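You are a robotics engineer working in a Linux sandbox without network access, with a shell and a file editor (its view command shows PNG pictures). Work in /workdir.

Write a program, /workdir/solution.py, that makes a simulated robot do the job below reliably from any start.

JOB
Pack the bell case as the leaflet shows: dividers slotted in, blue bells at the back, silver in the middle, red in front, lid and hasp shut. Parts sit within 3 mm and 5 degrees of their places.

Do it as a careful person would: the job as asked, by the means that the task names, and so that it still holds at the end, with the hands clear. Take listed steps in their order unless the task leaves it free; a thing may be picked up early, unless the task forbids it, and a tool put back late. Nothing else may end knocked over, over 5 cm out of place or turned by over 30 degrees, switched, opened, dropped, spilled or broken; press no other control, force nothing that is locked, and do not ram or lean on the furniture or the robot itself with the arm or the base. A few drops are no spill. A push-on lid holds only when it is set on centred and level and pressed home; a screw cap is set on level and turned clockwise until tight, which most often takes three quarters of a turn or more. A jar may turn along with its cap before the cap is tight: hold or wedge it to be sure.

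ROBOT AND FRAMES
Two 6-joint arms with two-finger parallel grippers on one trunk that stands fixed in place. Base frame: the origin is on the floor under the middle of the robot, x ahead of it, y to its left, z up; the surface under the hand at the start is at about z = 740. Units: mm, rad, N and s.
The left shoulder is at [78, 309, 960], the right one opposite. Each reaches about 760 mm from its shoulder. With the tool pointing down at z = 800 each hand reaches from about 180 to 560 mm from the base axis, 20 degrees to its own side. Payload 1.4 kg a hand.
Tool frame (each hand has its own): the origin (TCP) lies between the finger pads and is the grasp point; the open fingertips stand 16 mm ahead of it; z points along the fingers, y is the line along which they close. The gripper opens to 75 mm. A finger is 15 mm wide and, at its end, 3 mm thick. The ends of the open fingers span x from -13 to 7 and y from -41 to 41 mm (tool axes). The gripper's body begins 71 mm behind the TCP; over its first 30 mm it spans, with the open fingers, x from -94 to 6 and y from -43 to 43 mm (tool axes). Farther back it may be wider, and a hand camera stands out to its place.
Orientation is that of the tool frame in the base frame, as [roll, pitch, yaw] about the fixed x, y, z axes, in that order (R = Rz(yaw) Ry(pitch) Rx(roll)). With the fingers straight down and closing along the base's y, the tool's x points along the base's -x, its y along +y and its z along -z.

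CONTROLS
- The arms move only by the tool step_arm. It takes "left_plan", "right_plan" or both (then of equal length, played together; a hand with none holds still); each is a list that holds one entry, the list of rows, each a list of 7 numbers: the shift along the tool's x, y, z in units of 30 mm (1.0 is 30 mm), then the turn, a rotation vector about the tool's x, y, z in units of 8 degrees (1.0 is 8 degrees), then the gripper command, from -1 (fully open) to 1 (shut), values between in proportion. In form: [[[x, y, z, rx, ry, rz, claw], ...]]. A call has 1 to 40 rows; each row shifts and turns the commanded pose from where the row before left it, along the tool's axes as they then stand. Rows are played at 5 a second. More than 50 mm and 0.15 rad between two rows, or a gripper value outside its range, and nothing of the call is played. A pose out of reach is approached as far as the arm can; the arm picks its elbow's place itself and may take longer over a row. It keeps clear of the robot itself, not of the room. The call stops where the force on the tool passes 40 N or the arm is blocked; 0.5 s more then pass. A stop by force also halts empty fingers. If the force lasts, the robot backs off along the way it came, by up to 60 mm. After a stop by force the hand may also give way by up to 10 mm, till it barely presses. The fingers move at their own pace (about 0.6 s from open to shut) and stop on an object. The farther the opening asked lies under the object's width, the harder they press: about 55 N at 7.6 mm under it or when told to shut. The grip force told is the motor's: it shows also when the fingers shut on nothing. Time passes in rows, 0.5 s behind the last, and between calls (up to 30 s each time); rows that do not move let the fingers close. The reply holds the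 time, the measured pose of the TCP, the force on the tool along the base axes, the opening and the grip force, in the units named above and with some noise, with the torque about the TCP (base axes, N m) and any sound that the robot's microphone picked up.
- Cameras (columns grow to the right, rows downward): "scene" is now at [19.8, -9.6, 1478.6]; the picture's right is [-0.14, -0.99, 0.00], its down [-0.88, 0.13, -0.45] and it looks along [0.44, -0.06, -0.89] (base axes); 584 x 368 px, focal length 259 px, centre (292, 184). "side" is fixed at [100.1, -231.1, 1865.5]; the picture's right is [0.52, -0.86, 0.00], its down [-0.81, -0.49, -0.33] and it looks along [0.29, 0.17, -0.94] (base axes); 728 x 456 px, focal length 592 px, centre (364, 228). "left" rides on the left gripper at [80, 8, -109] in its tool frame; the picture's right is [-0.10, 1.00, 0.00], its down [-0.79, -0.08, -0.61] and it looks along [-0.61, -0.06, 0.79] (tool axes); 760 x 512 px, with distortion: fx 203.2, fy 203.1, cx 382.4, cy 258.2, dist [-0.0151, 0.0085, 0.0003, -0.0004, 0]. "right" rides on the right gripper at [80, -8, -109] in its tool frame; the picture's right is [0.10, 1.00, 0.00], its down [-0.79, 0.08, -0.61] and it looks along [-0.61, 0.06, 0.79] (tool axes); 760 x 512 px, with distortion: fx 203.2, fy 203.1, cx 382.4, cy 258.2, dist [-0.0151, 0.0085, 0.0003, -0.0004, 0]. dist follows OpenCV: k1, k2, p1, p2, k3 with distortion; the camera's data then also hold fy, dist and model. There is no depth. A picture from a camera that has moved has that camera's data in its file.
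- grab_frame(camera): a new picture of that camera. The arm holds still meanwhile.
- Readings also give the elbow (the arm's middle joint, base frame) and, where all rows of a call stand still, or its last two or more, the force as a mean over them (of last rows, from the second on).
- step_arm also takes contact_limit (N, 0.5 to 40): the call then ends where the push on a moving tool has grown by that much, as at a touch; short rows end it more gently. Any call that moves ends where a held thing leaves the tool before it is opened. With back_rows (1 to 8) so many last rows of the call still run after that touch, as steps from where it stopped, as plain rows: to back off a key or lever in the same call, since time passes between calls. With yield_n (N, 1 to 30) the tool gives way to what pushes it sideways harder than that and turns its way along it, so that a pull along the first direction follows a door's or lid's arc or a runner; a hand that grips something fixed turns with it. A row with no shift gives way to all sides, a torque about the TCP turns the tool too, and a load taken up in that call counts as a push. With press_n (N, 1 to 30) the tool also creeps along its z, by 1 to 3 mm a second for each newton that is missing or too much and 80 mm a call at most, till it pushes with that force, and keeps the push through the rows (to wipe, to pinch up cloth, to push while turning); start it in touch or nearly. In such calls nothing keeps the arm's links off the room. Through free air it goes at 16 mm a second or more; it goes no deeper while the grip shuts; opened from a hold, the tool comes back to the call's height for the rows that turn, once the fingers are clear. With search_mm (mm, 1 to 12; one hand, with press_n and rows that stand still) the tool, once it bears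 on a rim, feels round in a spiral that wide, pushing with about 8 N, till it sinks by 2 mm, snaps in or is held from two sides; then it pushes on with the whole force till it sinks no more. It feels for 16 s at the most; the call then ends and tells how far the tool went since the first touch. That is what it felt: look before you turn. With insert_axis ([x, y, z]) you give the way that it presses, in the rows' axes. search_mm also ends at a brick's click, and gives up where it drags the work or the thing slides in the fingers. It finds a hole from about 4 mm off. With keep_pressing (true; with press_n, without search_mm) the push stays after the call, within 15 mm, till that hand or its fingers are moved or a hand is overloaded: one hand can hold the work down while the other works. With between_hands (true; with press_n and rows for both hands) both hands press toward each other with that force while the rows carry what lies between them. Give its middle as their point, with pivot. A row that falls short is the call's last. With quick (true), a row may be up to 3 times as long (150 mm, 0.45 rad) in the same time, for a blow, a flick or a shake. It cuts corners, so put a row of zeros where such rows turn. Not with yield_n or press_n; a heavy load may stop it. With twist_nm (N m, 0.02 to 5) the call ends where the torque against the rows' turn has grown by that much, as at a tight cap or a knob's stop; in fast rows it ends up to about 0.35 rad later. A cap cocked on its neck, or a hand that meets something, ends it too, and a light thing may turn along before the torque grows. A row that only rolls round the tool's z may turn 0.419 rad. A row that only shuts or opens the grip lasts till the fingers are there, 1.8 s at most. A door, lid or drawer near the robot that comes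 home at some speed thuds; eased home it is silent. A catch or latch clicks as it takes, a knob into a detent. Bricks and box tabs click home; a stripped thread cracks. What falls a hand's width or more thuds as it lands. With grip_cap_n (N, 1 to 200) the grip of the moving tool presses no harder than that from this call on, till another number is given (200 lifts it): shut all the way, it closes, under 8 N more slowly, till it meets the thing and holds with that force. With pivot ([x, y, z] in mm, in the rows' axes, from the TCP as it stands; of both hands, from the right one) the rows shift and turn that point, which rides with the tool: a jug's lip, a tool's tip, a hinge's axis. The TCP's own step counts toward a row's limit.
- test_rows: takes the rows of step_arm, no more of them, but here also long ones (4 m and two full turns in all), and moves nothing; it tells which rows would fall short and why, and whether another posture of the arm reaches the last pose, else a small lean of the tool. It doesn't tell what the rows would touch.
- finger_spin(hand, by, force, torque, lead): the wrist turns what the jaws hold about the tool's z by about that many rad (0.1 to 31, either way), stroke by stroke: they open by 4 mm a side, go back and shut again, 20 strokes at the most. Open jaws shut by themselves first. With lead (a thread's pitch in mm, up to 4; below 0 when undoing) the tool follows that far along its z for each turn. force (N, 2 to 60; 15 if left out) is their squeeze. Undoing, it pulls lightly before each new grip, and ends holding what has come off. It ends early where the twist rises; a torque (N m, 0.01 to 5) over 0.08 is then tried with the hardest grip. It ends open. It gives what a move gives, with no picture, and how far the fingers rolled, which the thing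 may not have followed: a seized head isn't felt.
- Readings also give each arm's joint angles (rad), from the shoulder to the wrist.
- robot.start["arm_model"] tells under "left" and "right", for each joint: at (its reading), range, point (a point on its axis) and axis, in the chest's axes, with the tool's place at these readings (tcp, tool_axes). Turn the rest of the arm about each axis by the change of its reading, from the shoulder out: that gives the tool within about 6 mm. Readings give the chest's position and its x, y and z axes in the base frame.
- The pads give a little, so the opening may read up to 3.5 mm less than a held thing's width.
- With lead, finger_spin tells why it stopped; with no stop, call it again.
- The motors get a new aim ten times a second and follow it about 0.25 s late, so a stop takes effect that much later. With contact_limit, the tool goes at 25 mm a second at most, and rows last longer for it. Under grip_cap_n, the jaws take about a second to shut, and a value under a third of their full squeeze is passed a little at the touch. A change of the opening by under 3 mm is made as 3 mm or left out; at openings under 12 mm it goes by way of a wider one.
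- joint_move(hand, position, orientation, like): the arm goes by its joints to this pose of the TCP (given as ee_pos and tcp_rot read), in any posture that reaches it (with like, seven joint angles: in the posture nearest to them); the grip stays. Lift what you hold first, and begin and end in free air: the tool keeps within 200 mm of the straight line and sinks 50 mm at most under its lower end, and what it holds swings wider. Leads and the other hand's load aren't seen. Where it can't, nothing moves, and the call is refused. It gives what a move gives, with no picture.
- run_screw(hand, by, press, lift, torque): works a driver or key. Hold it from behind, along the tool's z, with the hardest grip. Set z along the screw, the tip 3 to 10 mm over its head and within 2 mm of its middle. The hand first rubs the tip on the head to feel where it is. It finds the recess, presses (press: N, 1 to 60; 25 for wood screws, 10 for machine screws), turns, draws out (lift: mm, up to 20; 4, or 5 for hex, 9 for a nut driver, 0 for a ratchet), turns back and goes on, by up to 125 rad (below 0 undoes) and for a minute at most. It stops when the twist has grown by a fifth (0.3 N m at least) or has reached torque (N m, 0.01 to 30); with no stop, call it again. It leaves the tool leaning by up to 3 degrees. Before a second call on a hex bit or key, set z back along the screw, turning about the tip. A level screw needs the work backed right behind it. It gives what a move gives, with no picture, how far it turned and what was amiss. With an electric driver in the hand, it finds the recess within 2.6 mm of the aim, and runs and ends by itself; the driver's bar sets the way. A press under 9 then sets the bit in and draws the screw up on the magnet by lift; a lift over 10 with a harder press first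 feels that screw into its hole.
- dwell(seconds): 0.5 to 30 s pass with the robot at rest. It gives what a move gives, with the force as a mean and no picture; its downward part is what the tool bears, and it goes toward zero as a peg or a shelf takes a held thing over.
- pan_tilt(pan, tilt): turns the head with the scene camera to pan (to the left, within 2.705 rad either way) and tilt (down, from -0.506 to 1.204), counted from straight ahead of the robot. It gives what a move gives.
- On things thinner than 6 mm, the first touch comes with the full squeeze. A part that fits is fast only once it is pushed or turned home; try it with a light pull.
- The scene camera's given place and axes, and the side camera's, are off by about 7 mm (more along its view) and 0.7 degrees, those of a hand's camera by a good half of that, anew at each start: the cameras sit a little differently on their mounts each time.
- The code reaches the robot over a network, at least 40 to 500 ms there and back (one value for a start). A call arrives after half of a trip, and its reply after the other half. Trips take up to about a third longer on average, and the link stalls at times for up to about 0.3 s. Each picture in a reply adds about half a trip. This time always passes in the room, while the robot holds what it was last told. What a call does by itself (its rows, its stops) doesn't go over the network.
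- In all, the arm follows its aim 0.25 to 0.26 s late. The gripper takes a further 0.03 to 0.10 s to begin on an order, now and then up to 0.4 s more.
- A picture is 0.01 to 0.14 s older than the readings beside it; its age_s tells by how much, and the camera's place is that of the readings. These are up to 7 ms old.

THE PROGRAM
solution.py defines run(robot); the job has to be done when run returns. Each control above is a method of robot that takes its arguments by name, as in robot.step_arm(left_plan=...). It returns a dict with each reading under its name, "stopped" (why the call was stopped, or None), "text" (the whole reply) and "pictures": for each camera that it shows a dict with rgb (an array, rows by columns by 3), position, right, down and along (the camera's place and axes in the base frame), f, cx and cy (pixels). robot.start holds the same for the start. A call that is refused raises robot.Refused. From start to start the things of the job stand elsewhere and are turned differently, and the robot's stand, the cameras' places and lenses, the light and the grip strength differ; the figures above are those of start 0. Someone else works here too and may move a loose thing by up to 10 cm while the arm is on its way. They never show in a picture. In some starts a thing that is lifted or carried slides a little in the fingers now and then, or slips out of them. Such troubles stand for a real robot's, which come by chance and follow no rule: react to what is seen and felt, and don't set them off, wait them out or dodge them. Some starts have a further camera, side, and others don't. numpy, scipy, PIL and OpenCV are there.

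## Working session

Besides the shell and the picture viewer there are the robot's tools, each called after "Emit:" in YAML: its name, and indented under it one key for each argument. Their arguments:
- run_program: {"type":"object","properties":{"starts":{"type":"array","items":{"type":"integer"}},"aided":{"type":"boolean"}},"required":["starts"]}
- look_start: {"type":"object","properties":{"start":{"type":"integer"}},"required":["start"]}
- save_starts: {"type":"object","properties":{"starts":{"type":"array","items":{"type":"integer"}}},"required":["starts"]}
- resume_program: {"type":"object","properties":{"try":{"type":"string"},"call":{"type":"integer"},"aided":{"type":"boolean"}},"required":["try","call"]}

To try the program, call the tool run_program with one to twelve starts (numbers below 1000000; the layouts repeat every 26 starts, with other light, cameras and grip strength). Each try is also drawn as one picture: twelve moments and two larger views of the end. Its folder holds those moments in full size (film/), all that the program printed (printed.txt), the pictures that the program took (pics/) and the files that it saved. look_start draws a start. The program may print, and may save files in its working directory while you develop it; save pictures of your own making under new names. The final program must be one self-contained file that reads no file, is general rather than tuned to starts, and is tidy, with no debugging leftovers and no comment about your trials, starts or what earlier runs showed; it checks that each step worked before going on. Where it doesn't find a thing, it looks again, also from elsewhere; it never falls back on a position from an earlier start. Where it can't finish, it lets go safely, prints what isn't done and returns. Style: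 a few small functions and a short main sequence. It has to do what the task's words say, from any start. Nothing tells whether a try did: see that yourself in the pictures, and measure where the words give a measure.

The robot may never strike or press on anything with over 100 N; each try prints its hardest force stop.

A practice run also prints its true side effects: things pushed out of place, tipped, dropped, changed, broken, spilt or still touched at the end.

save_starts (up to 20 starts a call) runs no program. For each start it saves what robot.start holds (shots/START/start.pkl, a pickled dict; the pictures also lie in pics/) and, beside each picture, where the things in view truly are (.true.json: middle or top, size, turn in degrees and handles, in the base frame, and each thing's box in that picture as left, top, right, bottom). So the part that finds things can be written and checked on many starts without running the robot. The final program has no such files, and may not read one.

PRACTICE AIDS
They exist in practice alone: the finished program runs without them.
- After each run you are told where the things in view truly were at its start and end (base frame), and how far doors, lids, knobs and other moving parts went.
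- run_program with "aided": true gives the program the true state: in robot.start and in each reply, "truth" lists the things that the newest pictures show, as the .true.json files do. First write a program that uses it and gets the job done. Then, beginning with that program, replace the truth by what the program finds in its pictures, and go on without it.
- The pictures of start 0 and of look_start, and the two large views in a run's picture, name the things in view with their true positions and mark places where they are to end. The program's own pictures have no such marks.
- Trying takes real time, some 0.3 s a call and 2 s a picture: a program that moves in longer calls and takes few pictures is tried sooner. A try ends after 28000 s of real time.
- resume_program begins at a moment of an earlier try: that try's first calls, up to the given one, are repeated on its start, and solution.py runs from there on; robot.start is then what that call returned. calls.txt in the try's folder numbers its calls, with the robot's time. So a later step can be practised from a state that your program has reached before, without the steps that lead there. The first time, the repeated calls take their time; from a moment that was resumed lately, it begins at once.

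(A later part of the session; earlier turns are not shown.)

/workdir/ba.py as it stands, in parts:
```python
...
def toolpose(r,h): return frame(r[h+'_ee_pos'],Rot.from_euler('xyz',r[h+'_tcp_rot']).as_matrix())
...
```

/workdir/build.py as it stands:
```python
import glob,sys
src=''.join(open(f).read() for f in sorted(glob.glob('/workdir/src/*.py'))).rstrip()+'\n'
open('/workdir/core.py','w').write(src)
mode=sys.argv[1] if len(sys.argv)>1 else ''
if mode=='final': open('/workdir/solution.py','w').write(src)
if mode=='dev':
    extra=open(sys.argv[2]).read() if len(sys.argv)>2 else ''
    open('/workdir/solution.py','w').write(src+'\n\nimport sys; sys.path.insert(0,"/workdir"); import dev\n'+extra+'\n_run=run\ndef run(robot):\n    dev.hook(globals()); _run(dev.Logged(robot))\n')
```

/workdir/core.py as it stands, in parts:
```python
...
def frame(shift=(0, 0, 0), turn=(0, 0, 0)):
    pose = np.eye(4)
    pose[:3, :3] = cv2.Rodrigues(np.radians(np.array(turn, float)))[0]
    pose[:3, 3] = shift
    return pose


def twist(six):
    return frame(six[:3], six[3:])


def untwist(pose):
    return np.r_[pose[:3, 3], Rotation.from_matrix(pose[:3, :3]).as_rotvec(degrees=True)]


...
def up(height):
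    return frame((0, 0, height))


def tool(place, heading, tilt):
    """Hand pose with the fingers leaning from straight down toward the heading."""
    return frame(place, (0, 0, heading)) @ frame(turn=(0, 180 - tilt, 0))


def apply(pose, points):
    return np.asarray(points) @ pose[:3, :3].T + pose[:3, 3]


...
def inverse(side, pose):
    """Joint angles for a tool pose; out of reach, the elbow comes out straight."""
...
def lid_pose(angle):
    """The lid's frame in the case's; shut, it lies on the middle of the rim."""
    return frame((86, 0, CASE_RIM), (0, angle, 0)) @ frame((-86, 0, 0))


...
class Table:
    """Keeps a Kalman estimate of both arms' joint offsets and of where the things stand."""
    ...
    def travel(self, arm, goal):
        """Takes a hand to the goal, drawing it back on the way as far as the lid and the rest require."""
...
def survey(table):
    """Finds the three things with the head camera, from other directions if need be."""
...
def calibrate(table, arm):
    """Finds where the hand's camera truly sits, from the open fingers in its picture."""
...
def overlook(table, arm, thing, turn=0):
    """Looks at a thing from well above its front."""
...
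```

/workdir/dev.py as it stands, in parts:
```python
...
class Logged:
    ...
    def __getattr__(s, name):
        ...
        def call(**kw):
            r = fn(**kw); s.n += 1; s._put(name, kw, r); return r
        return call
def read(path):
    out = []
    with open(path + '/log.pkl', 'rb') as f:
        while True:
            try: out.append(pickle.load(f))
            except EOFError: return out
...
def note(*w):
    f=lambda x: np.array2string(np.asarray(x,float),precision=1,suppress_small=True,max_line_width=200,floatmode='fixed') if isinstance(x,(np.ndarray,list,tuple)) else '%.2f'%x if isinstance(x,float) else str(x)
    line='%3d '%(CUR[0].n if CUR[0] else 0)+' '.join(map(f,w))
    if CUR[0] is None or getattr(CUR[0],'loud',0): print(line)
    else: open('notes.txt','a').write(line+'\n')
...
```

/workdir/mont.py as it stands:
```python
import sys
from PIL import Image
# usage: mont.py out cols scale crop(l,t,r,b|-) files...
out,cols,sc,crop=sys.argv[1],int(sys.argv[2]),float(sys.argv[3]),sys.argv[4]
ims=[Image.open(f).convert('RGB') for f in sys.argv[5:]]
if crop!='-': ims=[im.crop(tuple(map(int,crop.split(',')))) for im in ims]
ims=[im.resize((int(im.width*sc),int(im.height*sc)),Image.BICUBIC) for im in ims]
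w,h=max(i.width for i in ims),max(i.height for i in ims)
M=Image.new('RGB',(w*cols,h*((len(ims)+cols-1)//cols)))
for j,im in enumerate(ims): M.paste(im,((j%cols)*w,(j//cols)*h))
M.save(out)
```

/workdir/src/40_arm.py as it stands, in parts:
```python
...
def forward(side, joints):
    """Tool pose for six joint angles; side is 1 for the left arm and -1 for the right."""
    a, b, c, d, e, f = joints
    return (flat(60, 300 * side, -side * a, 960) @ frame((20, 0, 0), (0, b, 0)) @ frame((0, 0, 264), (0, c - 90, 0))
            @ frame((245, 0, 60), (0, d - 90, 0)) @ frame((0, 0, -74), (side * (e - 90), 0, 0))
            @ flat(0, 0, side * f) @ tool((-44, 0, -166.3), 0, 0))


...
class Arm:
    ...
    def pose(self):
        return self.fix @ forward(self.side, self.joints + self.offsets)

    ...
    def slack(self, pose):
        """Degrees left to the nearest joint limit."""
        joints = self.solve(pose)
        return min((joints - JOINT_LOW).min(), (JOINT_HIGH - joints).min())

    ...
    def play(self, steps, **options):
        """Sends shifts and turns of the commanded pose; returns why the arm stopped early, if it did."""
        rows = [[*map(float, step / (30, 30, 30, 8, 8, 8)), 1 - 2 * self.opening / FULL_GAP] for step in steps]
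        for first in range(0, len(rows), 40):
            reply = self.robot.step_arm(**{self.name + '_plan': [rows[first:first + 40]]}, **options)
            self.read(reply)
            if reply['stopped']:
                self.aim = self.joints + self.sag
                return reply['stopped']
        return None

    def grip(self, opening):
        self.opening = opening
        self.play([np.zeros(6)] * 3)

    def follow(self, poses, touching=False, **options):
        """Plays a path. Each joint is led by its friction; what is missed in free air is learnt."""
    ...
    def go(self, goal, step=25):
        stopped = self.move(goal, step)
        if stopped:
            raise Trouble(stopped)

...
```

```bash
cd /workdir && python3 - <<'E'
import dev,numpy as np,core,ba
np.set_printoptions(precision=1,suppress=True)
L=dev.read('runs/010_start0'); cmd=ba.toolpose(L[0][2],'left')
for i,(n,k,r) in enumerate(L):
    if 'left_plan' in k:
        for row in k['left_plan'][0]: cmd=cmd@core.twist(np.array(row[:6])*[30,30,30,8,8,8])
    if 'left_force' in r and 22<i<38: print(i,n,len(k.get('left_plan',[[]])[0]),cmd[:3,3],r['left_ee_pos'],r['left_force'],r['left_finger_gap'],r['stopped'])
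E
ls runs/010_start0/pics/*left.png | sed -n 7,12p | xargs python3 mont.py v/a.png 3 1.4 190,90,570,400
```

```text
23 step_arm 6 [340.4  55.  835.1] [339.6, 54.3, 834.0] [-0.3, 0.3, 0.0] 25.7 None
24 step_arm 5 [336.2  55.1 793.9] [336.8, 54.6, 801.8] [-2.8, 2.0, 6.0] 25.9 None
25 dwell 0 [336.2  55.1 793.9] [336.8, 54.6, 801.8] [-3.4, 2.9, 6.0] 25.9 None
26 step_arm 3 [336.2  55.1 793.9] [335.8, 55.4, 795.9] [-0.3, -0.6, 1.4] 49.9 None
28 step_arm 4 [295.8  52.7 826.3] [325.5, 54.3, 800.6] [0.5, 1.4, -2.2] 49.9 None
30 step_arm 3 [295.8  52.7 826.3] [325.0, 53.7, 801.9] [0.0, 0.3, 0.3] 25.9 None
31 step_arm 5 [324.2  53.5 835.2] [342.2, 56.0, 801.1] [-2.4, -0.8, -3.1] 25.0 None
33 step_arm 9 [318.8  57.6 807.4] [342.3, 56.2, 793.4] [-8.1, 2.9, 9.4] 25.0 None
34 dwell 0 [318.8  57.6 807.4] [342.3, 56.2, 793.4] [-8.8, 2.9, 10.1] 25.0 None
36 step_arm 9 [329.1  54.9 795.5] [353.6, 54.5, 788.4] [-11.9, 2.0, 14.0] 25.2 None
37 dwell 0 [329.1  54.9 795.5] [353.7, 54.5, 788.4] [-12.5, 2.7, 14.2] 25.2 None
```

View /workdir/v/a.png

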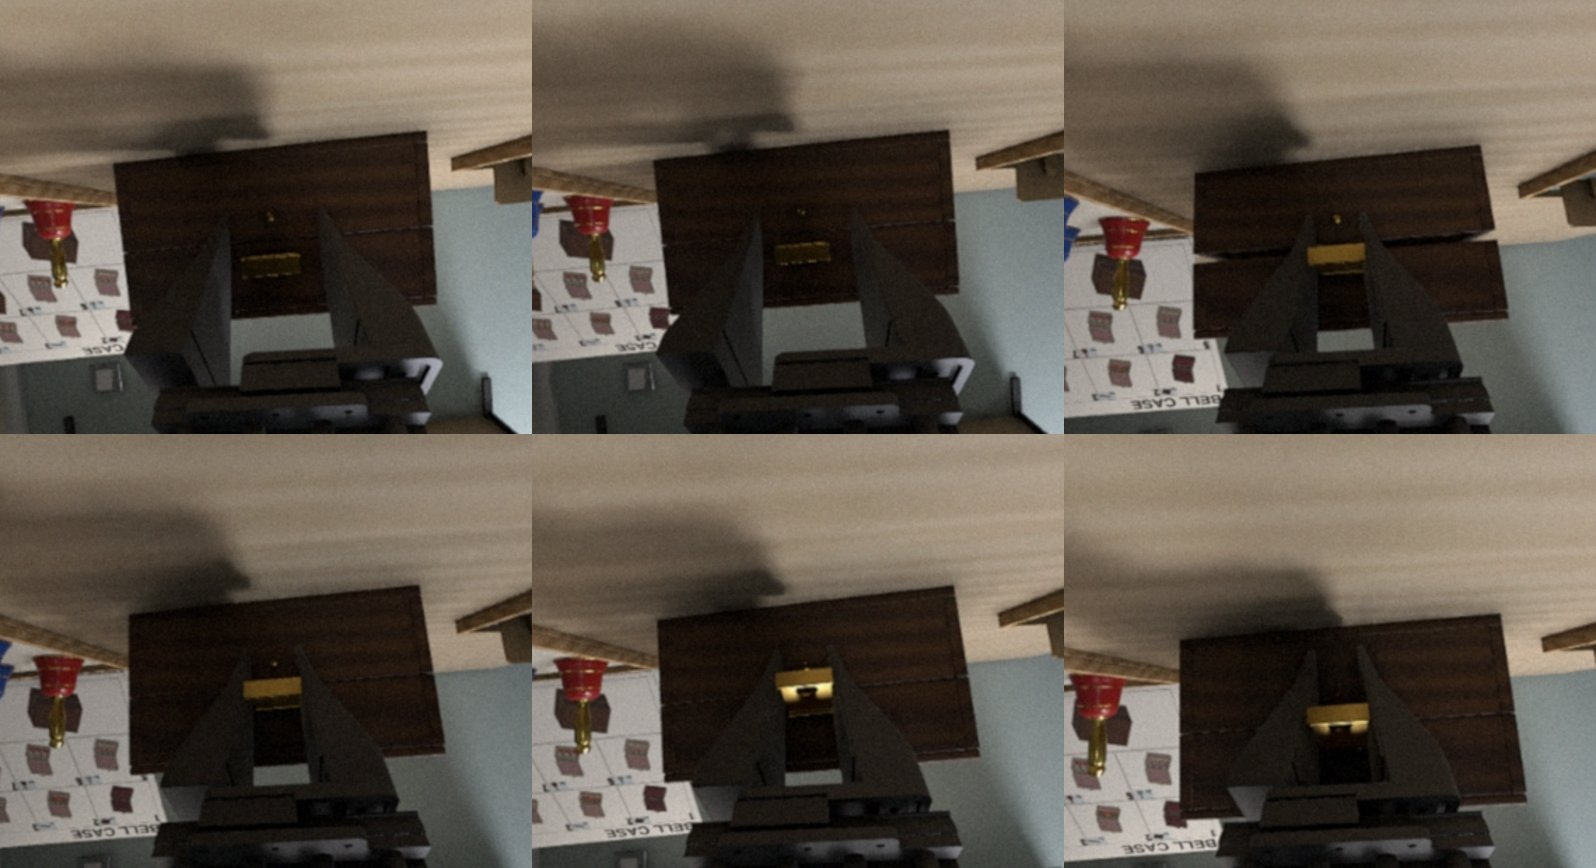

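```bash
cd /workdir && python3 - <<'E'
import dev,numpy as np,core,ba
np.set_printoptions(precision=1,suppress=True)
L=dev.read('runs/010_start0')
print([l for l in L[28][2]['text'].split('\n') if not l.startswith('right')]); print(L[28][2].keys())
for i in (24,26,28,31): print(np.degrees(L[i][2]['left_joint angles']),core.inverse(1,ba.toolpose(L[i][2],'left')))
print([np.degrees(j['range']) for j in L[0][2]['arm_model']['left']['joints']] if 'joints' in L[0][2]['arm_model']['left'] else L[0][2]['arm_model']['left'].keys())
E
```

```text
['clock: 48.8', 'left_ee_pos: [325.5, 54.3, 800.6]', 'left_tcp_rot: [3.046, 0.974, 3.124]', 'left_force: [0.5, 1.4, -2.2]', 'left_wrist_torque: [-0.09, -0.01, -0.03]', 'left_finger_gap: 49.9', 'left_grip_force: 0.1', 'left_joint angles: [1.038, 0.4, 0.0, 2.396, -0.211, 2.421, 0.813]', 'left_elbow: [122.1, 193.9, 1203.0]', "left hand out of reach, approached as far as the arm can: row 1 (row 1: the arm would meet the robot's body; short by 12.0 mm and 0.0 rad)", "left joints allow a turn about the tool's z of: [1.92, -1.222]", 'chest position: [-0.1, -0.1, 960.0]', 'chest axes: [[1.0, 0.0, 0.0], [0.0, 1.0, 0.0], [0.0, 0.0, 1.0]]', 'head pan, tilt: [0.099, 1.08]']
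dict_keys(['stopped', 'text', 'clock', 'left_ee_pos', 'left_tcp_rot', 'left_force', 'left_wrist_torque', 'left_finger_gap', 'left_grip_force', 'left_joint angles', 'left_elbow', 'left hand out of reach, approached as far as the arm can', 'right_ee_pos', 'right_tcp_rot', 'right_force', 'right_wrist_torque', 'right_finger_gap', 'right_grip_force', 'right_joint angles', 'right_elbow', "left joints allow a turn about the tool's z of", 'chest position', 'chest axes', 'head pan, tilt', 'truth', 'pictures'])
[ 57.8  23.5   0.  136.8 -14.6 138.1  44.3] [ 57.8  23.5 136.9 -14.8 138.1  44.3]
[ 57.9  24.7   0.  136.9 -15.3 138.2  44.3] [ 57.9  24.8 136.8 -15.1 138.2  44.4]
[ 59.5  22.9   0.  137.3 -12.1 138.7  46.6] [ 59.5  22.9 137.3 -12.2 138.7  46.6]
[ 51.7  22.4   0.  128.8   1.9 125.1  44.2] [ 51.7  22.4 128.7   1.9 125.1  44.3]
dict_keys(['at', 'range', 'point', 'axis', 'slides', 'tcp', 'tool_axes'])
```

```bash
cd /workdir && python3 - <<'E'
s=open('src/40_arm.py').read()
s=s.replace("""            if reply['stopped']:
                self.aim = self.joints + self.sag
                return reply['stopped']
""","""            if reply['stopped'] or 'out of reach' in reply['text']:
                self.aim = self.joints + self.sag
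                return reply['stopped'] or f'the {self.name} arm fell short'
""")
open('src/40_arm.py','w').write(s)
E
cat > x_lid.py <<'E'
import pickle
def hasp_pose(lid,hasp): return lid_pose(lid)@frame((-88,0,11),(0,hasp,0))
def run(robot):
    table=Table(robot); arm=table.left
    for a in table.arms: a.go(tool((240, 480 * a.side, 960), 0, 0))
    rng=np.random.default_rng(0); out=[]
    for a in table.arms:
      for k in range(150):
        while True:
            T=tool((rng.uniform(170,400),a.side*rng.uniform(-150,250),rng.uniform(780,930)),-a.side*rng.uniform(-20,90),rng.uniform(0,60))
            if a.slack(T)>2: break
        e=untwist(inv(forward(a.side,a.aim))@T)/(30,30,30,8,8,8)
        r=robot.test_rows(**{a.name+'_plan':[[[*map(float,e),-1]]]}); out.append((a.side,T,r['text']))
    pickle.dump(out,open('reach.pkl','wb'))
    survey(table); calibrate(table,arm); overlook(table,arm,table.rack); overlook(table,arm,table.case); robot.loud=1
    C=table.case.pose
    def truth(tag):
        T=robot.grab_frame(camera='left')['truth']
        print(tag,[(t['name'][-4:],t.get('now'),t['centre']) for t in T if 'l case'==t['name'][-6:] or 'hasp' in t['name']])
    def at(lid): return C@tool(apply(hasp_pose(lid,80),(0,0,-32)),0,30+max(lid,0)*.25)
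    def snd(r): return [l for l in r['text'].split('\n') if not l.startswith(('left','right','chest','head','clock'))]
    arm.opening=50
    table.travel(arm,at(100)@up(-70)); arm.go(at(100),10)
    arm.opening=0; arm.play([np.zeros(6)]*6,grip_cap_n=10)
    note(arm.follow([at(a) for a in np.linspace(100,-2,40)[1:]],touching=True))
    arm.grip(50); truth('free')
    arm.go(arm.pose@up(-50)); arm.grip(12)
    def push(h,tilt=40): return C@tool(apply(hasp_pose(0,h),(-2,0,-32)),0,tilt)@frame((0,0,-16))
    arm.go(push(110)); truth('pre')
    for h0,h1 in ((110,70),(70,40),(40,20),(20,5),(5,-5),(-5,-15)):
        st=arm.follow([push(a) for a in np.linspace(h0,h1,8)[1:]],touching=True); r=robot._last; note(h1,st,apply(inv(C)@arm.pose,(0,0,16)),r['left_mean force'],str(snd(r))); truth('')
    for k in range(1,5):
        arm.follow([C@frame((7*k,0,-3*k))@inv(C)@push(-15)]*3,touching=True); r=robot._last; note(k,apply(inv(C)@arm.pose,(0,0,16)),r['left_mean force'],str(snd(r))); truth('')
    arm.go(up(30)@push(40),10); truth('end')
E
sed -i 's/r = fn(\*\*kw); s.n += 1;/r = fn(**kw); s._last = r; s.n += 1;/' dev.py; python3 build.py dev x_lid.py
```

```text
(no output)
```

Emit:
run_program:
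  starts: [0]
  aided: true

```text
start 0: the program ran to its end; ended at 84 s after 343 calls; force stops 0; side effects: none; picture: runs/011_start0/film.png
truly, at the start (base frame, mm): bell case middle [443.0, 59.0, 768.0], turned -86.0 degrees; long divider middle [447.0, 333.0, 767.0], turned -101.0 degrees; short divider middle [368.0, 349.0, 767.0], turned -101.0 degrees; long divider middle [407.0, 341.0, 767.0], turned -101.0 degrees; short divider middle [329.0, 357.0, 767.0], turned -101.0 degrees; blue souvenir bell middle [463.0, -222.0, 788.0], turned 93.0 degrees; blue souvenir bell middle [317.0, -305.0, 788.0], turned 93.0 degrees; blue souvenir bell middle [383.0, -151.0, 788.0], turned 93.0 degrees; silver souvenir bell middle [309.0, -156.0, 788.0], turned 93.0 degrees; silver souvenir bell middle [467.0, -297.0, 788.0], turned 93.0 degrees; silver souvenir bell middle [388.0, -226.0, 788.0], turned 93.0 degrees; red souvenir bell middle [403.0, -311.0, 788.0], turned -112.0 degrees; red souvenir bell middle [458.0, -147.0, 788.0], turned 93.0 degrees; red souvenir bell middle [313.0, -231.0, 788.0], turned 93.0 degrees; divider tray middle [388.0, 345.0, 753.0], turned -101.0 degrees; souvenir bell tray middle [388.0, -226.0, 747.0], turned -87.0 degrees
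truly, at the end (base frame, mm): bell case middle [471.0, 60.0, 768.0], turned -87.0 degrees; long divider middle [447.0, 333.0, 767.0], turned -101.0 degrees; short divider middle [368.0, 349.0, 767.0], turned -101.0 degrees; long divider middle [407.0, 341.0, 767.0], turned -101.0 degrees; short divider middle [329.0, 357.0, 767.0], turned -101.0 degrees; blue souvenir bell middle [463.0, -222.0, 788.0], turned 93.0 degrees; blue souvenir bell middle [317.0, -305.0, 788.0], turned 93.0 degrees; blue souvenir bell middle [383.0, -151.0, 788.0], turned 93.0 degrees; silver souvenir bell middle [309.0, -156.0, 788.0], turned 93.0 degrees; silver souvenir bell middle [467.0, -297.0, 788.0], turned 93.0 degrees; silver souvenir bell middle [388.0, -226.0, 788.0], turned 93.0 degrees; red souvenir bell middle [403.0, -311.0, 788.0], turned -112.0 degrees; red souvenir bell middle [458.0, -147.0, 788.0], turned 93.0 degrees; red souvenir bell middle [313.0, -231.0, 788.0], turned 93.0 degrees; brass hasp middle [385.0, 56.0, 783.0], turned to 4.5 degrees (shut 0.0, open 100.0); bell case lid middle [475.0, 60.0, 828.0], turned to -0.0 degrees (shut 0.0, open 100.0)
truly, parts that move: bell case lid turns from 0 (shut) to 100 (open) degrees: 100 at the start, -0 to 100 on the way, -0 at the end; brass hasp turns from 0 (shut) to 100 (open) degrees: 80 at the start, 4.5 to 80 on the way, 4.5 at the end
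310 travel left 1 32.56 15
315 None
free [('case', None, [444.0, 59.0, 768.0]), ('hasp', 79.5, [336.0, 52.0, 804.0])]
pre [('case', None, [444.0, 59.0, 768.0]), ('hasp', 79.5, [336.0, 52.0, 804.0])]
322 70 None [-117.5    1.1   64.3] [-2.9  0.8  5.7] []
 [('case', None, [444.0, 59.0, 768.0]), ('hasp', 74.5, [336.0, 52.0, 802.0])]
324 40 None [-110.4    0.8   50.2] [-5.7  2.4  7.0] []
 [('case', None, [444.0, 59.0, 768.0]), ('hasp', 48.9, [341.0, 53.0, 792.0])]
326 20 None [-104.9    0.2   41.7] [-6.3  2.2  6.3] []
 [('case', None, [444.0, 59.0, 768.0]), ('hasp', 26.4, [349.0, 53.0, 786.0])]
328 5 None [-102.3   -0.4   32.7] [-5.7  2.0  3.6] []
 [('case', None, [444.0, 59.0, 768.0]), ('hasp', 15.0, [353.0, 53.0, 784.0])]
330 -5 None [-99.6   0.8  30.4] [-6.4  1.9  3.6] []
 [('case', None, [444.0, 59.0, 768.0]), ('hasp', 9.8, [356.0, 53.0, 784.0])]
332 -15 None [-95.9   3.0  29.9] [-7.6  2.0  2.6] []
 [('case', None, [446.0, 60.0, 768.0]), ('hasp', 7.3, [359.0, 54.0, 784.0])]
334 1 [-87.9   3.8  29.5] [-5.0 -0.0  2.6] []
 [('case', None, [454.0, 60.0, 768.0]), ('hasp', 6.8, [366.0, 56.0, 784.0])]
336 2 [-82.6   1.9  28.9] [-7.3  0.4  4.5] []
 [('case', None, [458.0, 60.0, 768.0]), ('hasp', 5.7, [371.0, 55.0, 783.0])]
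338 3 [-75.1   1.1  28.5] [-8.4  0.8  5.8] []
 [('case', None, [465.0, 60.0, 768.0]), ('hasp', 5.1, [379.0, 56.0, 783.0])]
340 4 [-68.5   1.2  28.5] [-9.6  1.7  7.2] []
 [('case', None, [471.0, 60.0, 768.0]), ('hasp', 4.5, [385.0, 56.0, 783.0])]
end [('case', None, [471.0, 60.0, 768.0]), ('hasp', 4.5, [385.0, 56.0, 783.0])]
```

```bash
cd /workdir && ls && wc -l src/*.py && cat build.py
```

```text
__pycache__
ba.py
build.py
core.py
dev.py
g_bell.py
g_bell2.py
g_case.py
g_case2.py
g_fric.py
g_hand.py
g_kin.py
g_rack.py
kin0.py
kin1.py
mont.py
ov.py
pics
runs
shots
solution.py
src
start0
t.py
t1.py
t2.py
t3.py
v
x_lid.py
x_servo.py
   85 src/10_geometry.py
  112 src/20_shapes.py
  119 src/30_vision.py
  134 src/40_arm.py
  165 src/50_table.py
  136 src/60_job.py
  751 total
import glob,sys
src=''.join(open(f).read() for f in sorted(glob.glob('/workdir/src/*.py'))).rstrip()+'\n'
open('/workdir/core.py','w').write(src)
mode=sys.argv[1] if len(sys.argv)>1 else ''
if mode=='final': open('/workdir/solution.py','w').write(src)
if mode=='dev':
    extra=open(sys.argv[2]).read() if len(sys.argv)>2 else ''
    open('/workdir/solution.py','w').write(src+'\n\nimport sys; sys.path.insert(0,"/workdir"); import dev\n'+extra+'\n_run=run\ndef run(robot):\n    dev.hook(globals()); _run(dev.Logged(robot))\n')
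```

```bash
cd /workdir && cat src/10_geometry.py src/20_shapes.py src/30_vision.py
```

```text
"""Packs the bell case: dividers, bells by colour, lid and hasp.

The head camera finds the case, the divider rack and the bell tray roughly. The hand cameras then
fit edge models to them, which both places them exactly and calibrates the arms. Units are mm and
degrees. A thing's frame stands on the table, with x away from the robot and y to its left.
"""
from itertools import product

import cv2
import numpy as np
from numpy.linalg import inv, norm
from scipy.spatial.transform import Rotation

TABLE = 740.0


class Trouble(Exception):
    """A step did not work out."""


# ---------------------------------------------------------------- geometry

def frame(shift=(0, 0, 0), turn=(0, 0, 0)):
    pose = np.eye(4)
    pose[:3, :3] = cv2.Rodrigues(np.radians(np.array(turn, float)))[0]
    pose[:3, 3] = shift
    return pose


def twist(six):
    return frame(six[:3], six[3:])


def untwist(pose):
    return np.r_[pose[:3, 3], Rotation.from_matrix(pose[:3, :3]).as_rotvec(degrees=True)]


def flat(x, y, heading=0, z=0):
    return frame((x, y, z), (0, 0, heading))


def up(height):
    return frame((0, 0, height))


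def tool(place, heading, tilt):
    """Hand pose with the fingers leaning from straight down toward the heading."""
    return frame(place, (0, 0, heading)) @ frame(turn=(0, 180 - tilt, 0))


def apply(pose, points):
    return np.asarray(points) @ pose[:3, :3].T + pose[:3, 3]


def unit(vectors):
    return vectors / (norm(vectors, axis=-1, keepdims=True) + 1e-9)


def box(low, high, pose=np.eye(4)):
    low, high = np.array(low, float), np.array(high, float)
    return pose @ frame((low + high) / 2), np.abs(high - low) / 2


def placed(pose, boxes):
    return [(pose @ middle, half) for middle, half in boxes]


def hidden(eye, points, boxes):
    """Which points cannot be seen from the eye."""
    blocked = np.zeros(len(points), bool)
    for middle, half in boxes:
        start = apply(inv(middle), eye)
        way = apply(inv(middle), points) - start + 1e-9
        one, other = (0.15 - half - start) / way, (half - 0.15 - start) / way
        enter, leave = np.minimum(one, other).max(1), np.maximum(one, other).min(1)
        blocked |= (enter < leave) & (enter < 1) & (leave > 0)
    return blocked


def clearance(points, boxes):
    """Least distance from the points to the boxes, below zero inside one."""
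    return min([(np.abs(apply(inv(middle), points)) - half).max(-1).min() for middle, half in boxes],
               default=np.inf)


# ---------------------------------------------------------------- shapes
# An edge sample holds its point, its tangent, a side and the change of colour toward that side.

ANY, LIGHTER, GREENER, REDDER = (0, 0, 0), (1, 1, 1), (-1, 3, -1), (2, -1, 0)
CASE_FLOOR, CASE_RIM, TRAY_FLOOR = 8.2, 55.8, 6.0
LONG, SHORT, DIVIDER_HEIGHT = 85.5, 76.5, 42.0
BELL_Z = [0, 2, 6, 12, 20, 27, 32, 36, 39, 43, 48, 55, 62, 68, 73, 76, 79, 82, 84]
BELL_R = [20.6, 19.6, 18, 15.7, 14.3, 13.6, 11.7, 9.1, 7.6, 6, 4.7, 5.9, 6, 6.1, 5.9, 5.4, 6, 4.6, 0]
BELL_BOXES = [box((-16, -16, 0), (16, 16, 34)), box((-6, -6, 34), (6, 6, 84))]


def line(start, end, side, change, step=6):
    start, end = np.array(start, float), np.array(end, float)
    count = max(1, int(norm(end - start) / step))
    return np.array([[start + (end - start) * (i + 0.5) / count, unit(end - start), side, change]
                     for i in range(count)])


def ring(half_x, half_y, z, change, step=6):
    """A level rectangle, with the change of colour toward its outside."""
    return np.concatenate([edge for s in (1, -1) for edge in (
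        line((-half_x, s * half_y, z), (half_x, s * half_y, z), (0, s, 0), change, step),
        line((s * half_x, -half_y, z), (s * half_x, half_y, z), (s, 0, 0), change, step))])


def walls(half_x, half_y, height, thick):
    return [wall for s in (1, -1) for wall in (
        box((-half_x, s * half_y, 0), (half_x, s * (half_y - thick), height)),
        box((s * half_x, -half_y, 0), (s * (half_x - thick), half_y, height)))]


def moved(pose, edges):
    out = edges.copy()
    out[:, :3] = edges[:, :3] @ pose[:3, :3].T
    out[:, 0] += pose[:3, 3]
    return out


def case_shape():
    outer = ring(85.15, 94.5, CASE_RIM, ANY)
    edges = [outer[outer[:, 2, 0] < 1], ring(77.9, 86.87, CASE_RIM, GREENER),
             ring(77.9, 86.87, CASE_FLOOR, (-1, -1, -1)), ring(85.15, 94.5, 0, LIGHTER)]
    edges += [line((-85.15, s * 94.5, 0), (-85.15, s * 94.5, CASE_RIM), (-1, s, 0), LIGHTER) for s in (1, -1)]
    boxes = walls(85.15, 94.5, CASE_RIM, 7.5)
    for quarter, (slot, wall) in enumerate([(26.25, 86.87), (29.3, 77.9)] * 2):
        turn = flat(0, 0, 90 * quarter)
        for x, s in product((slot, -slot), (1, -1)):
            boxes.append(box((x + s * 1.67, wall - 5.3, 0), (x + s * 5.97, wall, 54), turn))
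            edges += [moved(turn, line((x + s * off, wall - 5.3, 10), (x + s * off, wall - 5.3, 46), (s * side, 0, 0), GREENER))
                      for off, side in ((1.67, 1), (5.97, -1))]
    return np.concatenate(edges), boxes


def rack_shape():
    edges = [ring(90, 99.8, 13.3, ANY), ring(90, 99.8, 0, LIGHTER), ring(85.4, 95.2, 13.3, REDDER)]
    return np.concatenate(edges), walls(90, 99.8, 13.3, 4.6)


def tray_shape():
    edges = [ring(119.8, 119.8, 13.6, ANY), ring(119.8, 119.8, 0, LIGHTER), ring(115.3, 115.3, 13.6, ANY),
             ring(115.3, 115.3, TRAY_FLOOR, (-1, -1, -1))]
    return np.concatenate(edges), walls(119.8, 119.8, 13.6, 4.5)


def divider_shape(half):
    """A divider lies along x, with the origin in the middle of its lower edge."""
    top = DIVIDER_HEIGHT
    edges = [line((3 - half, s * 1.25, top), (half - 3, s * 1.25, top), (0, -s, 0), REDDER) for s in (1, -1)]
    edges += [line((e * half, s * 1.25, 3), (e * half, s * 1.25, top - 3), (-e, -s, 0), REDDER)
              for e, s in product((1, -1), (1, -1))]
    return np.concatenate(edges), [box((-half, -1.25, 0), (half, 1.25, top))]


def bell_outline(eye):
    """The silhouette of an upright bell at the origin."""
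    z = np.arange(1.0, 84, 2)
    slope = np.gradient(np.interp(z, BELL_Z, BELL_R), z)
    cosine = (np.interp(z, BELL_Z, BELL_R) + slope * (eye[2] - z)) / np.hypot(*eye[:2])
    keep = np.abs(cosine) < 1
    lip = np.linspace(0, 2 * np.pi, 40, endpoint=False)
    angle = np.r_[np.arccos(cosine[keep]), -np.arccos(cosine[keep]), lip] + np.arctan2(eye[1], eye[0])
    z, slope = (np.r_[value[keep], value[keep], 0 * lip] for value in (z, slope))
    outward = np.c_[np.cos(angle), np.sin(angle), 0 * angle]
    points = outward * np.interp(z, BELL_Z, BELL_R)[:, None] + np.outer(z, (0, 0, 1))
    sides, sight = outward - np.outer(slope, (0, 0, 1)), unit(eye - points)
    tangents = unit(np.cross(sides, np.where(z[:, None] > 0, sight, (0, 0, 1))))
    rays = points[:, None] + sight[:, None] * np.arange(0, 90, 2)[:, None]
    covered = (norm(rays[..., :2], axis=-1) < np.interp(rays[..., 2], BELL_Z, BELL_R, 0, 0) - 0.15).any(1)
    return np.stack([points, tangents, sides, 0 * points], 1)[~covered]


def finger_edges(gap, side):
    """Edges of the open gripper in its tool frame; the two hands are mirror images."""
    chains = [(-1, (-1, 1, 1), (-15.8, 0, 3.9), (-53.9, -2.55, -38.1)),
              (1, (-1, -1, 1), (-15.2, 0, 3.9), (-44.6, 1.93, -28.1)),
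              (-1, (0, -1, 0), (5.4, -3.75, 8.9), (5.55, -7.4, -12.1), (5.8, -22.9, -50.1)),
              (1, (0, 1, 0), (5.4, 3.75, 8.9), (5.55, 7.4, -12.1), (5.55, 21.6, -46.1)),
              (1, (0, 1, 0), (3.7, 24.6, -54.1), (3.45, 24.8, -65.1)),
              (-1, (0, -1, 0), (6.1, -24.2, -62.6), (-26.9, -24, -62.8)),
              (1, (0, 0, 1), (6.1, -12, -64.2), (6.1, -30, -64.2)),
              (0, (0, 0, 1), (-0.9, -25, -70.8), (-0.9, -3, -70.8))]
    edges = np.concatenate([moved(frame((0, finger * gap / 2, 0)), line(start, end, outside, LIGHTER, 2))
                            for finger, outside, *points in chains for start, end in zip(points, points[1:])])
    return moved(np.diag([1.0, side, 1, 1]), edges)


def hand_boxes(gap):
    """What the gripper hides from its own camera."""
    return [box((-150, -gap / 2 - wide, -200), (9, gap / 2 + wide, front))
            for wide, front in ((7, 19), (16, -12), (28, -32))]


# ---------------------------------------------------------------- vision

class View:
    """A picture with its camera's pose and lens."""

    def __init__(self, picture):
        self.image = cv2.GaussianBlur(np.asarray(picture['rgb'], np.float32), (0, 0), 0.6)
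        self.focal = np.array([picture['f'], picture.get('fy', picture['f'])])
        self.centre = np.array([picture['cx'], picture['cy']]) - 0.5
        self.dist = picture.get('dist', np.zeros(5))
        self.pose = frame(picture['position'])
        self.pose[:3, :3] = Rotation.from_matrix(np.c_[picture['right'], picture['down'], picture['along']]).as_matrix()

    def pixels(self, points):
        local = apply(inv(self.pose), points)
        x, y = (local[..., i] / np.maximum(local[..., 2], 1) for i in (0, 1))
        k1, k2, p1, p2, _ = self.dist
        r = np.minimum(x * x + y * y, 6)
        bulge = 1 + k1 * r + k2 * r * r
        return np.stack([x * bulge + 2 * p1 * x * y + p2 * (r + 2 * x * x),
                         y * bulge + 2 * p2 * x * y + p1 * (r + 2 * y * y)], -1) * self.focal + self.centre

    def colours(self, pixels):
        """Colours at a two-dimensional array of pixels."""
        return cv2.remap(self.image, pixels.astype(np.float32), None, cv2.INTER_LINEAR,
                         borderMode=cv2.BORDER_REPLICATE)

    def shows(self, points, blocks=()):
        pixels = self.pixels(points)
        inside = ((pixels > 3) & (pixels < np.array(self.image.shape[1::-1]) - 4)).all(1)
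        return inside & ~hidden(self.pose[:3, 3], points, blocks)

    def across(self, edges):
        """Pixels of edge samples, and their normals toward the named side."""
        pixels = self.pixels(edges[:, 0])
        normals = unit(self.pixels(edges[:, 0] + 0.5 * edges[:, 1]) - pixels)[:, ::-1] * (1, -1)
        toward = ((self.pixels(edges[:, 0] + 0.5 * edges[:, 2]) - pixels) * normals).sum(1)
        return pixels, normals * np.where(toward < 0, -1, 1)[:, None]

    def steps(self, pixels, normals, changes, radius):
        """Offsets and strengths of the clearest colour steps along each normal."""
        offsets = np.arange(-radius - 1, radius + 1.01, 0.5)
        rays = pixels[:, None] + offsets[:, None] * normals[:, None]
        profile = sum(self.colours(rays + k * normals[:, None, ::-1] * (1, -1)) for k in (-1.5, 0, 1.5)) / 3
        rise = profile[:, 2:] - profile[:, :-2]
        size = norm(rise, axis=2)
        before, here, after = size[:, :-2], size[:, 1:-1], size[:, 2:]
        where = offsets[2:-2] + 0.25 * np.clip((before - after) / np.minimum(before - 2 * here + after, -1e-6), -1, 1)
        peak = (here >= before) & (here > after) & ((rise[:, 1:-1] * changes[:, None]).sum(2) >= 0)
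        contrast = (here / (profile[:, 2:-2].mean(2) + 40)) ** 2
        strength = peak * contrast / (contrast + 0.12 ** 2)
        best = np.argsort(-strength, 1)[:, :3 + int(radius) // 5]
        return np.take_along_axis(where, best, 1), np.take_along_axis(strength, best, 1)


def fit(view, shape, pose_at, size, blocks, starts=150):
    """Lays a shape's edges onto the picture; returns the best x and how well it matches (0 to 1).

    pose_at(x) is the shape's pose for `size` unknowns x, each expected to be about 0 +- 1.
    shape(eye) gives its edges and boxes; blocks are other boxes that hide it.
    """
    x, chance = np.zeros(size), np.random.default_rng(0)
    for scatter, count, widths in ((1, starts, (4, 3, 3, 2, 2, 1.5, 1.5, 1, 1, 0.7)),
                                   (0.2, starts // 5 + 1, (2, 2, 1.5, 1, 1, 0.7)), (0, 1, (1, 0.7, 0.7, 0.7))):
        pose = pose_at(x)
        local, own = shape(apply(inv(pose), view.pose[:3, 3]))
        local = local[view.shows(apply(pose, local[:, 0]), placed(pose, own) + list(blocks))]
        if len(local) < 8:
            return x, 0.0
        pixels, normals = view.across(moved(pose, local))
        slopes = np.stack([((view.pixels(apply(pose_at(x + 0.01 * e), local[:, 0])) - pixels) * normals).sum(1) / 0.01
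                           for e in np.eye(size)], 1)
        radius = min(55, 4 + 3 * scatter * np.percentile(norm(slopes, axis=1), 75))
        where, strength = view.steps(pixels, normals, local[:, 3], radius)
        where = where + (slopes @ x)[:, None]
        squares = (slopes[:, :, None] * slopes[:, None]).reshape(len(slopes), -1)
        tries = x + scatter * chance.normal(size=(count, size)) * (np.arange(count) > 0)[:, None]
        for width in widths:
            weights = strength * np.exp(-0.5 * ((where - (tries @ slopes.T)[..., None]) / width) ** 2)
            aims, weights = where[np.arange(len(where)), weights.argmax(2)], weights.max(2)
            tries = np.linalg.solve((weights @ squares).reshape(count, size, size) + np.eye(size),
                                    ((weights * aims) @ slopes)[..., None])[..., 0]
        best = (weights.sum(1) - 0.5 * (tries ** 2).sum(1)).argmax()
        x = tries[best]
    return x, weights[best].mean()


def grid(x, y, reach_x, reach_y, step, z=TABLE):
    return np.array(list(product(x + np.arange(-reach_x, reach_x + 1, step),
                                 y + np.arange(-reach_y, reach_y + 1, step), [z])), float)


def table_cues(view):
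    """Maps, from 0 to 1, of the colours that mark each thing, judged against the table's own colour."""
    wood = np.median(view.colours(view.pixels(grid(500, 130, 200, 430, 10)[None]))[0], 0)
    red, green, blue = np.log((view.image + 8) / (wood + 8)).transpose(2, 0, 1)
    felt = (green - red > 0.2) & (blue - green < 0.12) & (green < -0.2)
    lining = (red - green > 0.25) & (blue - green > 0.1)
    rim = cv2.morphologyEx(red - blue, cv2.MORPH_TOPHAT, np.ones((5, 5))) * (cv2.blur(green, (7, 7)) > -0.6)
    return {'rack': cv2.morphologyEx(np.float32(felt), cv2.MORPH_CLOSE, np.ones((11, 11))),
            'case': np.float32(0.6 * ((red - green > 0.1) & (green < -0.3)) + 0.4 * lining),
            'tray': cv2.dilate(np.clip(rim / 0.12, 0, 1), np.ones((2, 2)))}


def search_table(view, cue, marks, surround):
    """The (x, y, heading) at which most marks fall on the cue and least of their surround, and that share."""
    cue = cv2.GaussianBlur(cue, (0, 0), 1)

    def match(places, heading):
        on, around = (cv2.remap(cue, np.float32(view.pixels(places[:, None] + apply(flat(0, 0, heading), points))),
                                None, cv2.INTER_LINEAR).mean(1) for points in (marks, surround))
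        score = on - 0.7 * around
        return score.max(), *places[score.argmax(), :2], heading

    score, x, y, heading = max(match(grid(420, 70, 220, 530, 10), turn) for turn in range(-56, 57, 8))
    score, x, y, heading = max(match(grid(x, y, 14, 14, 2), heading + turn) for turn in range(-8, 9))
    return np.array([x, y, heading]), score
```

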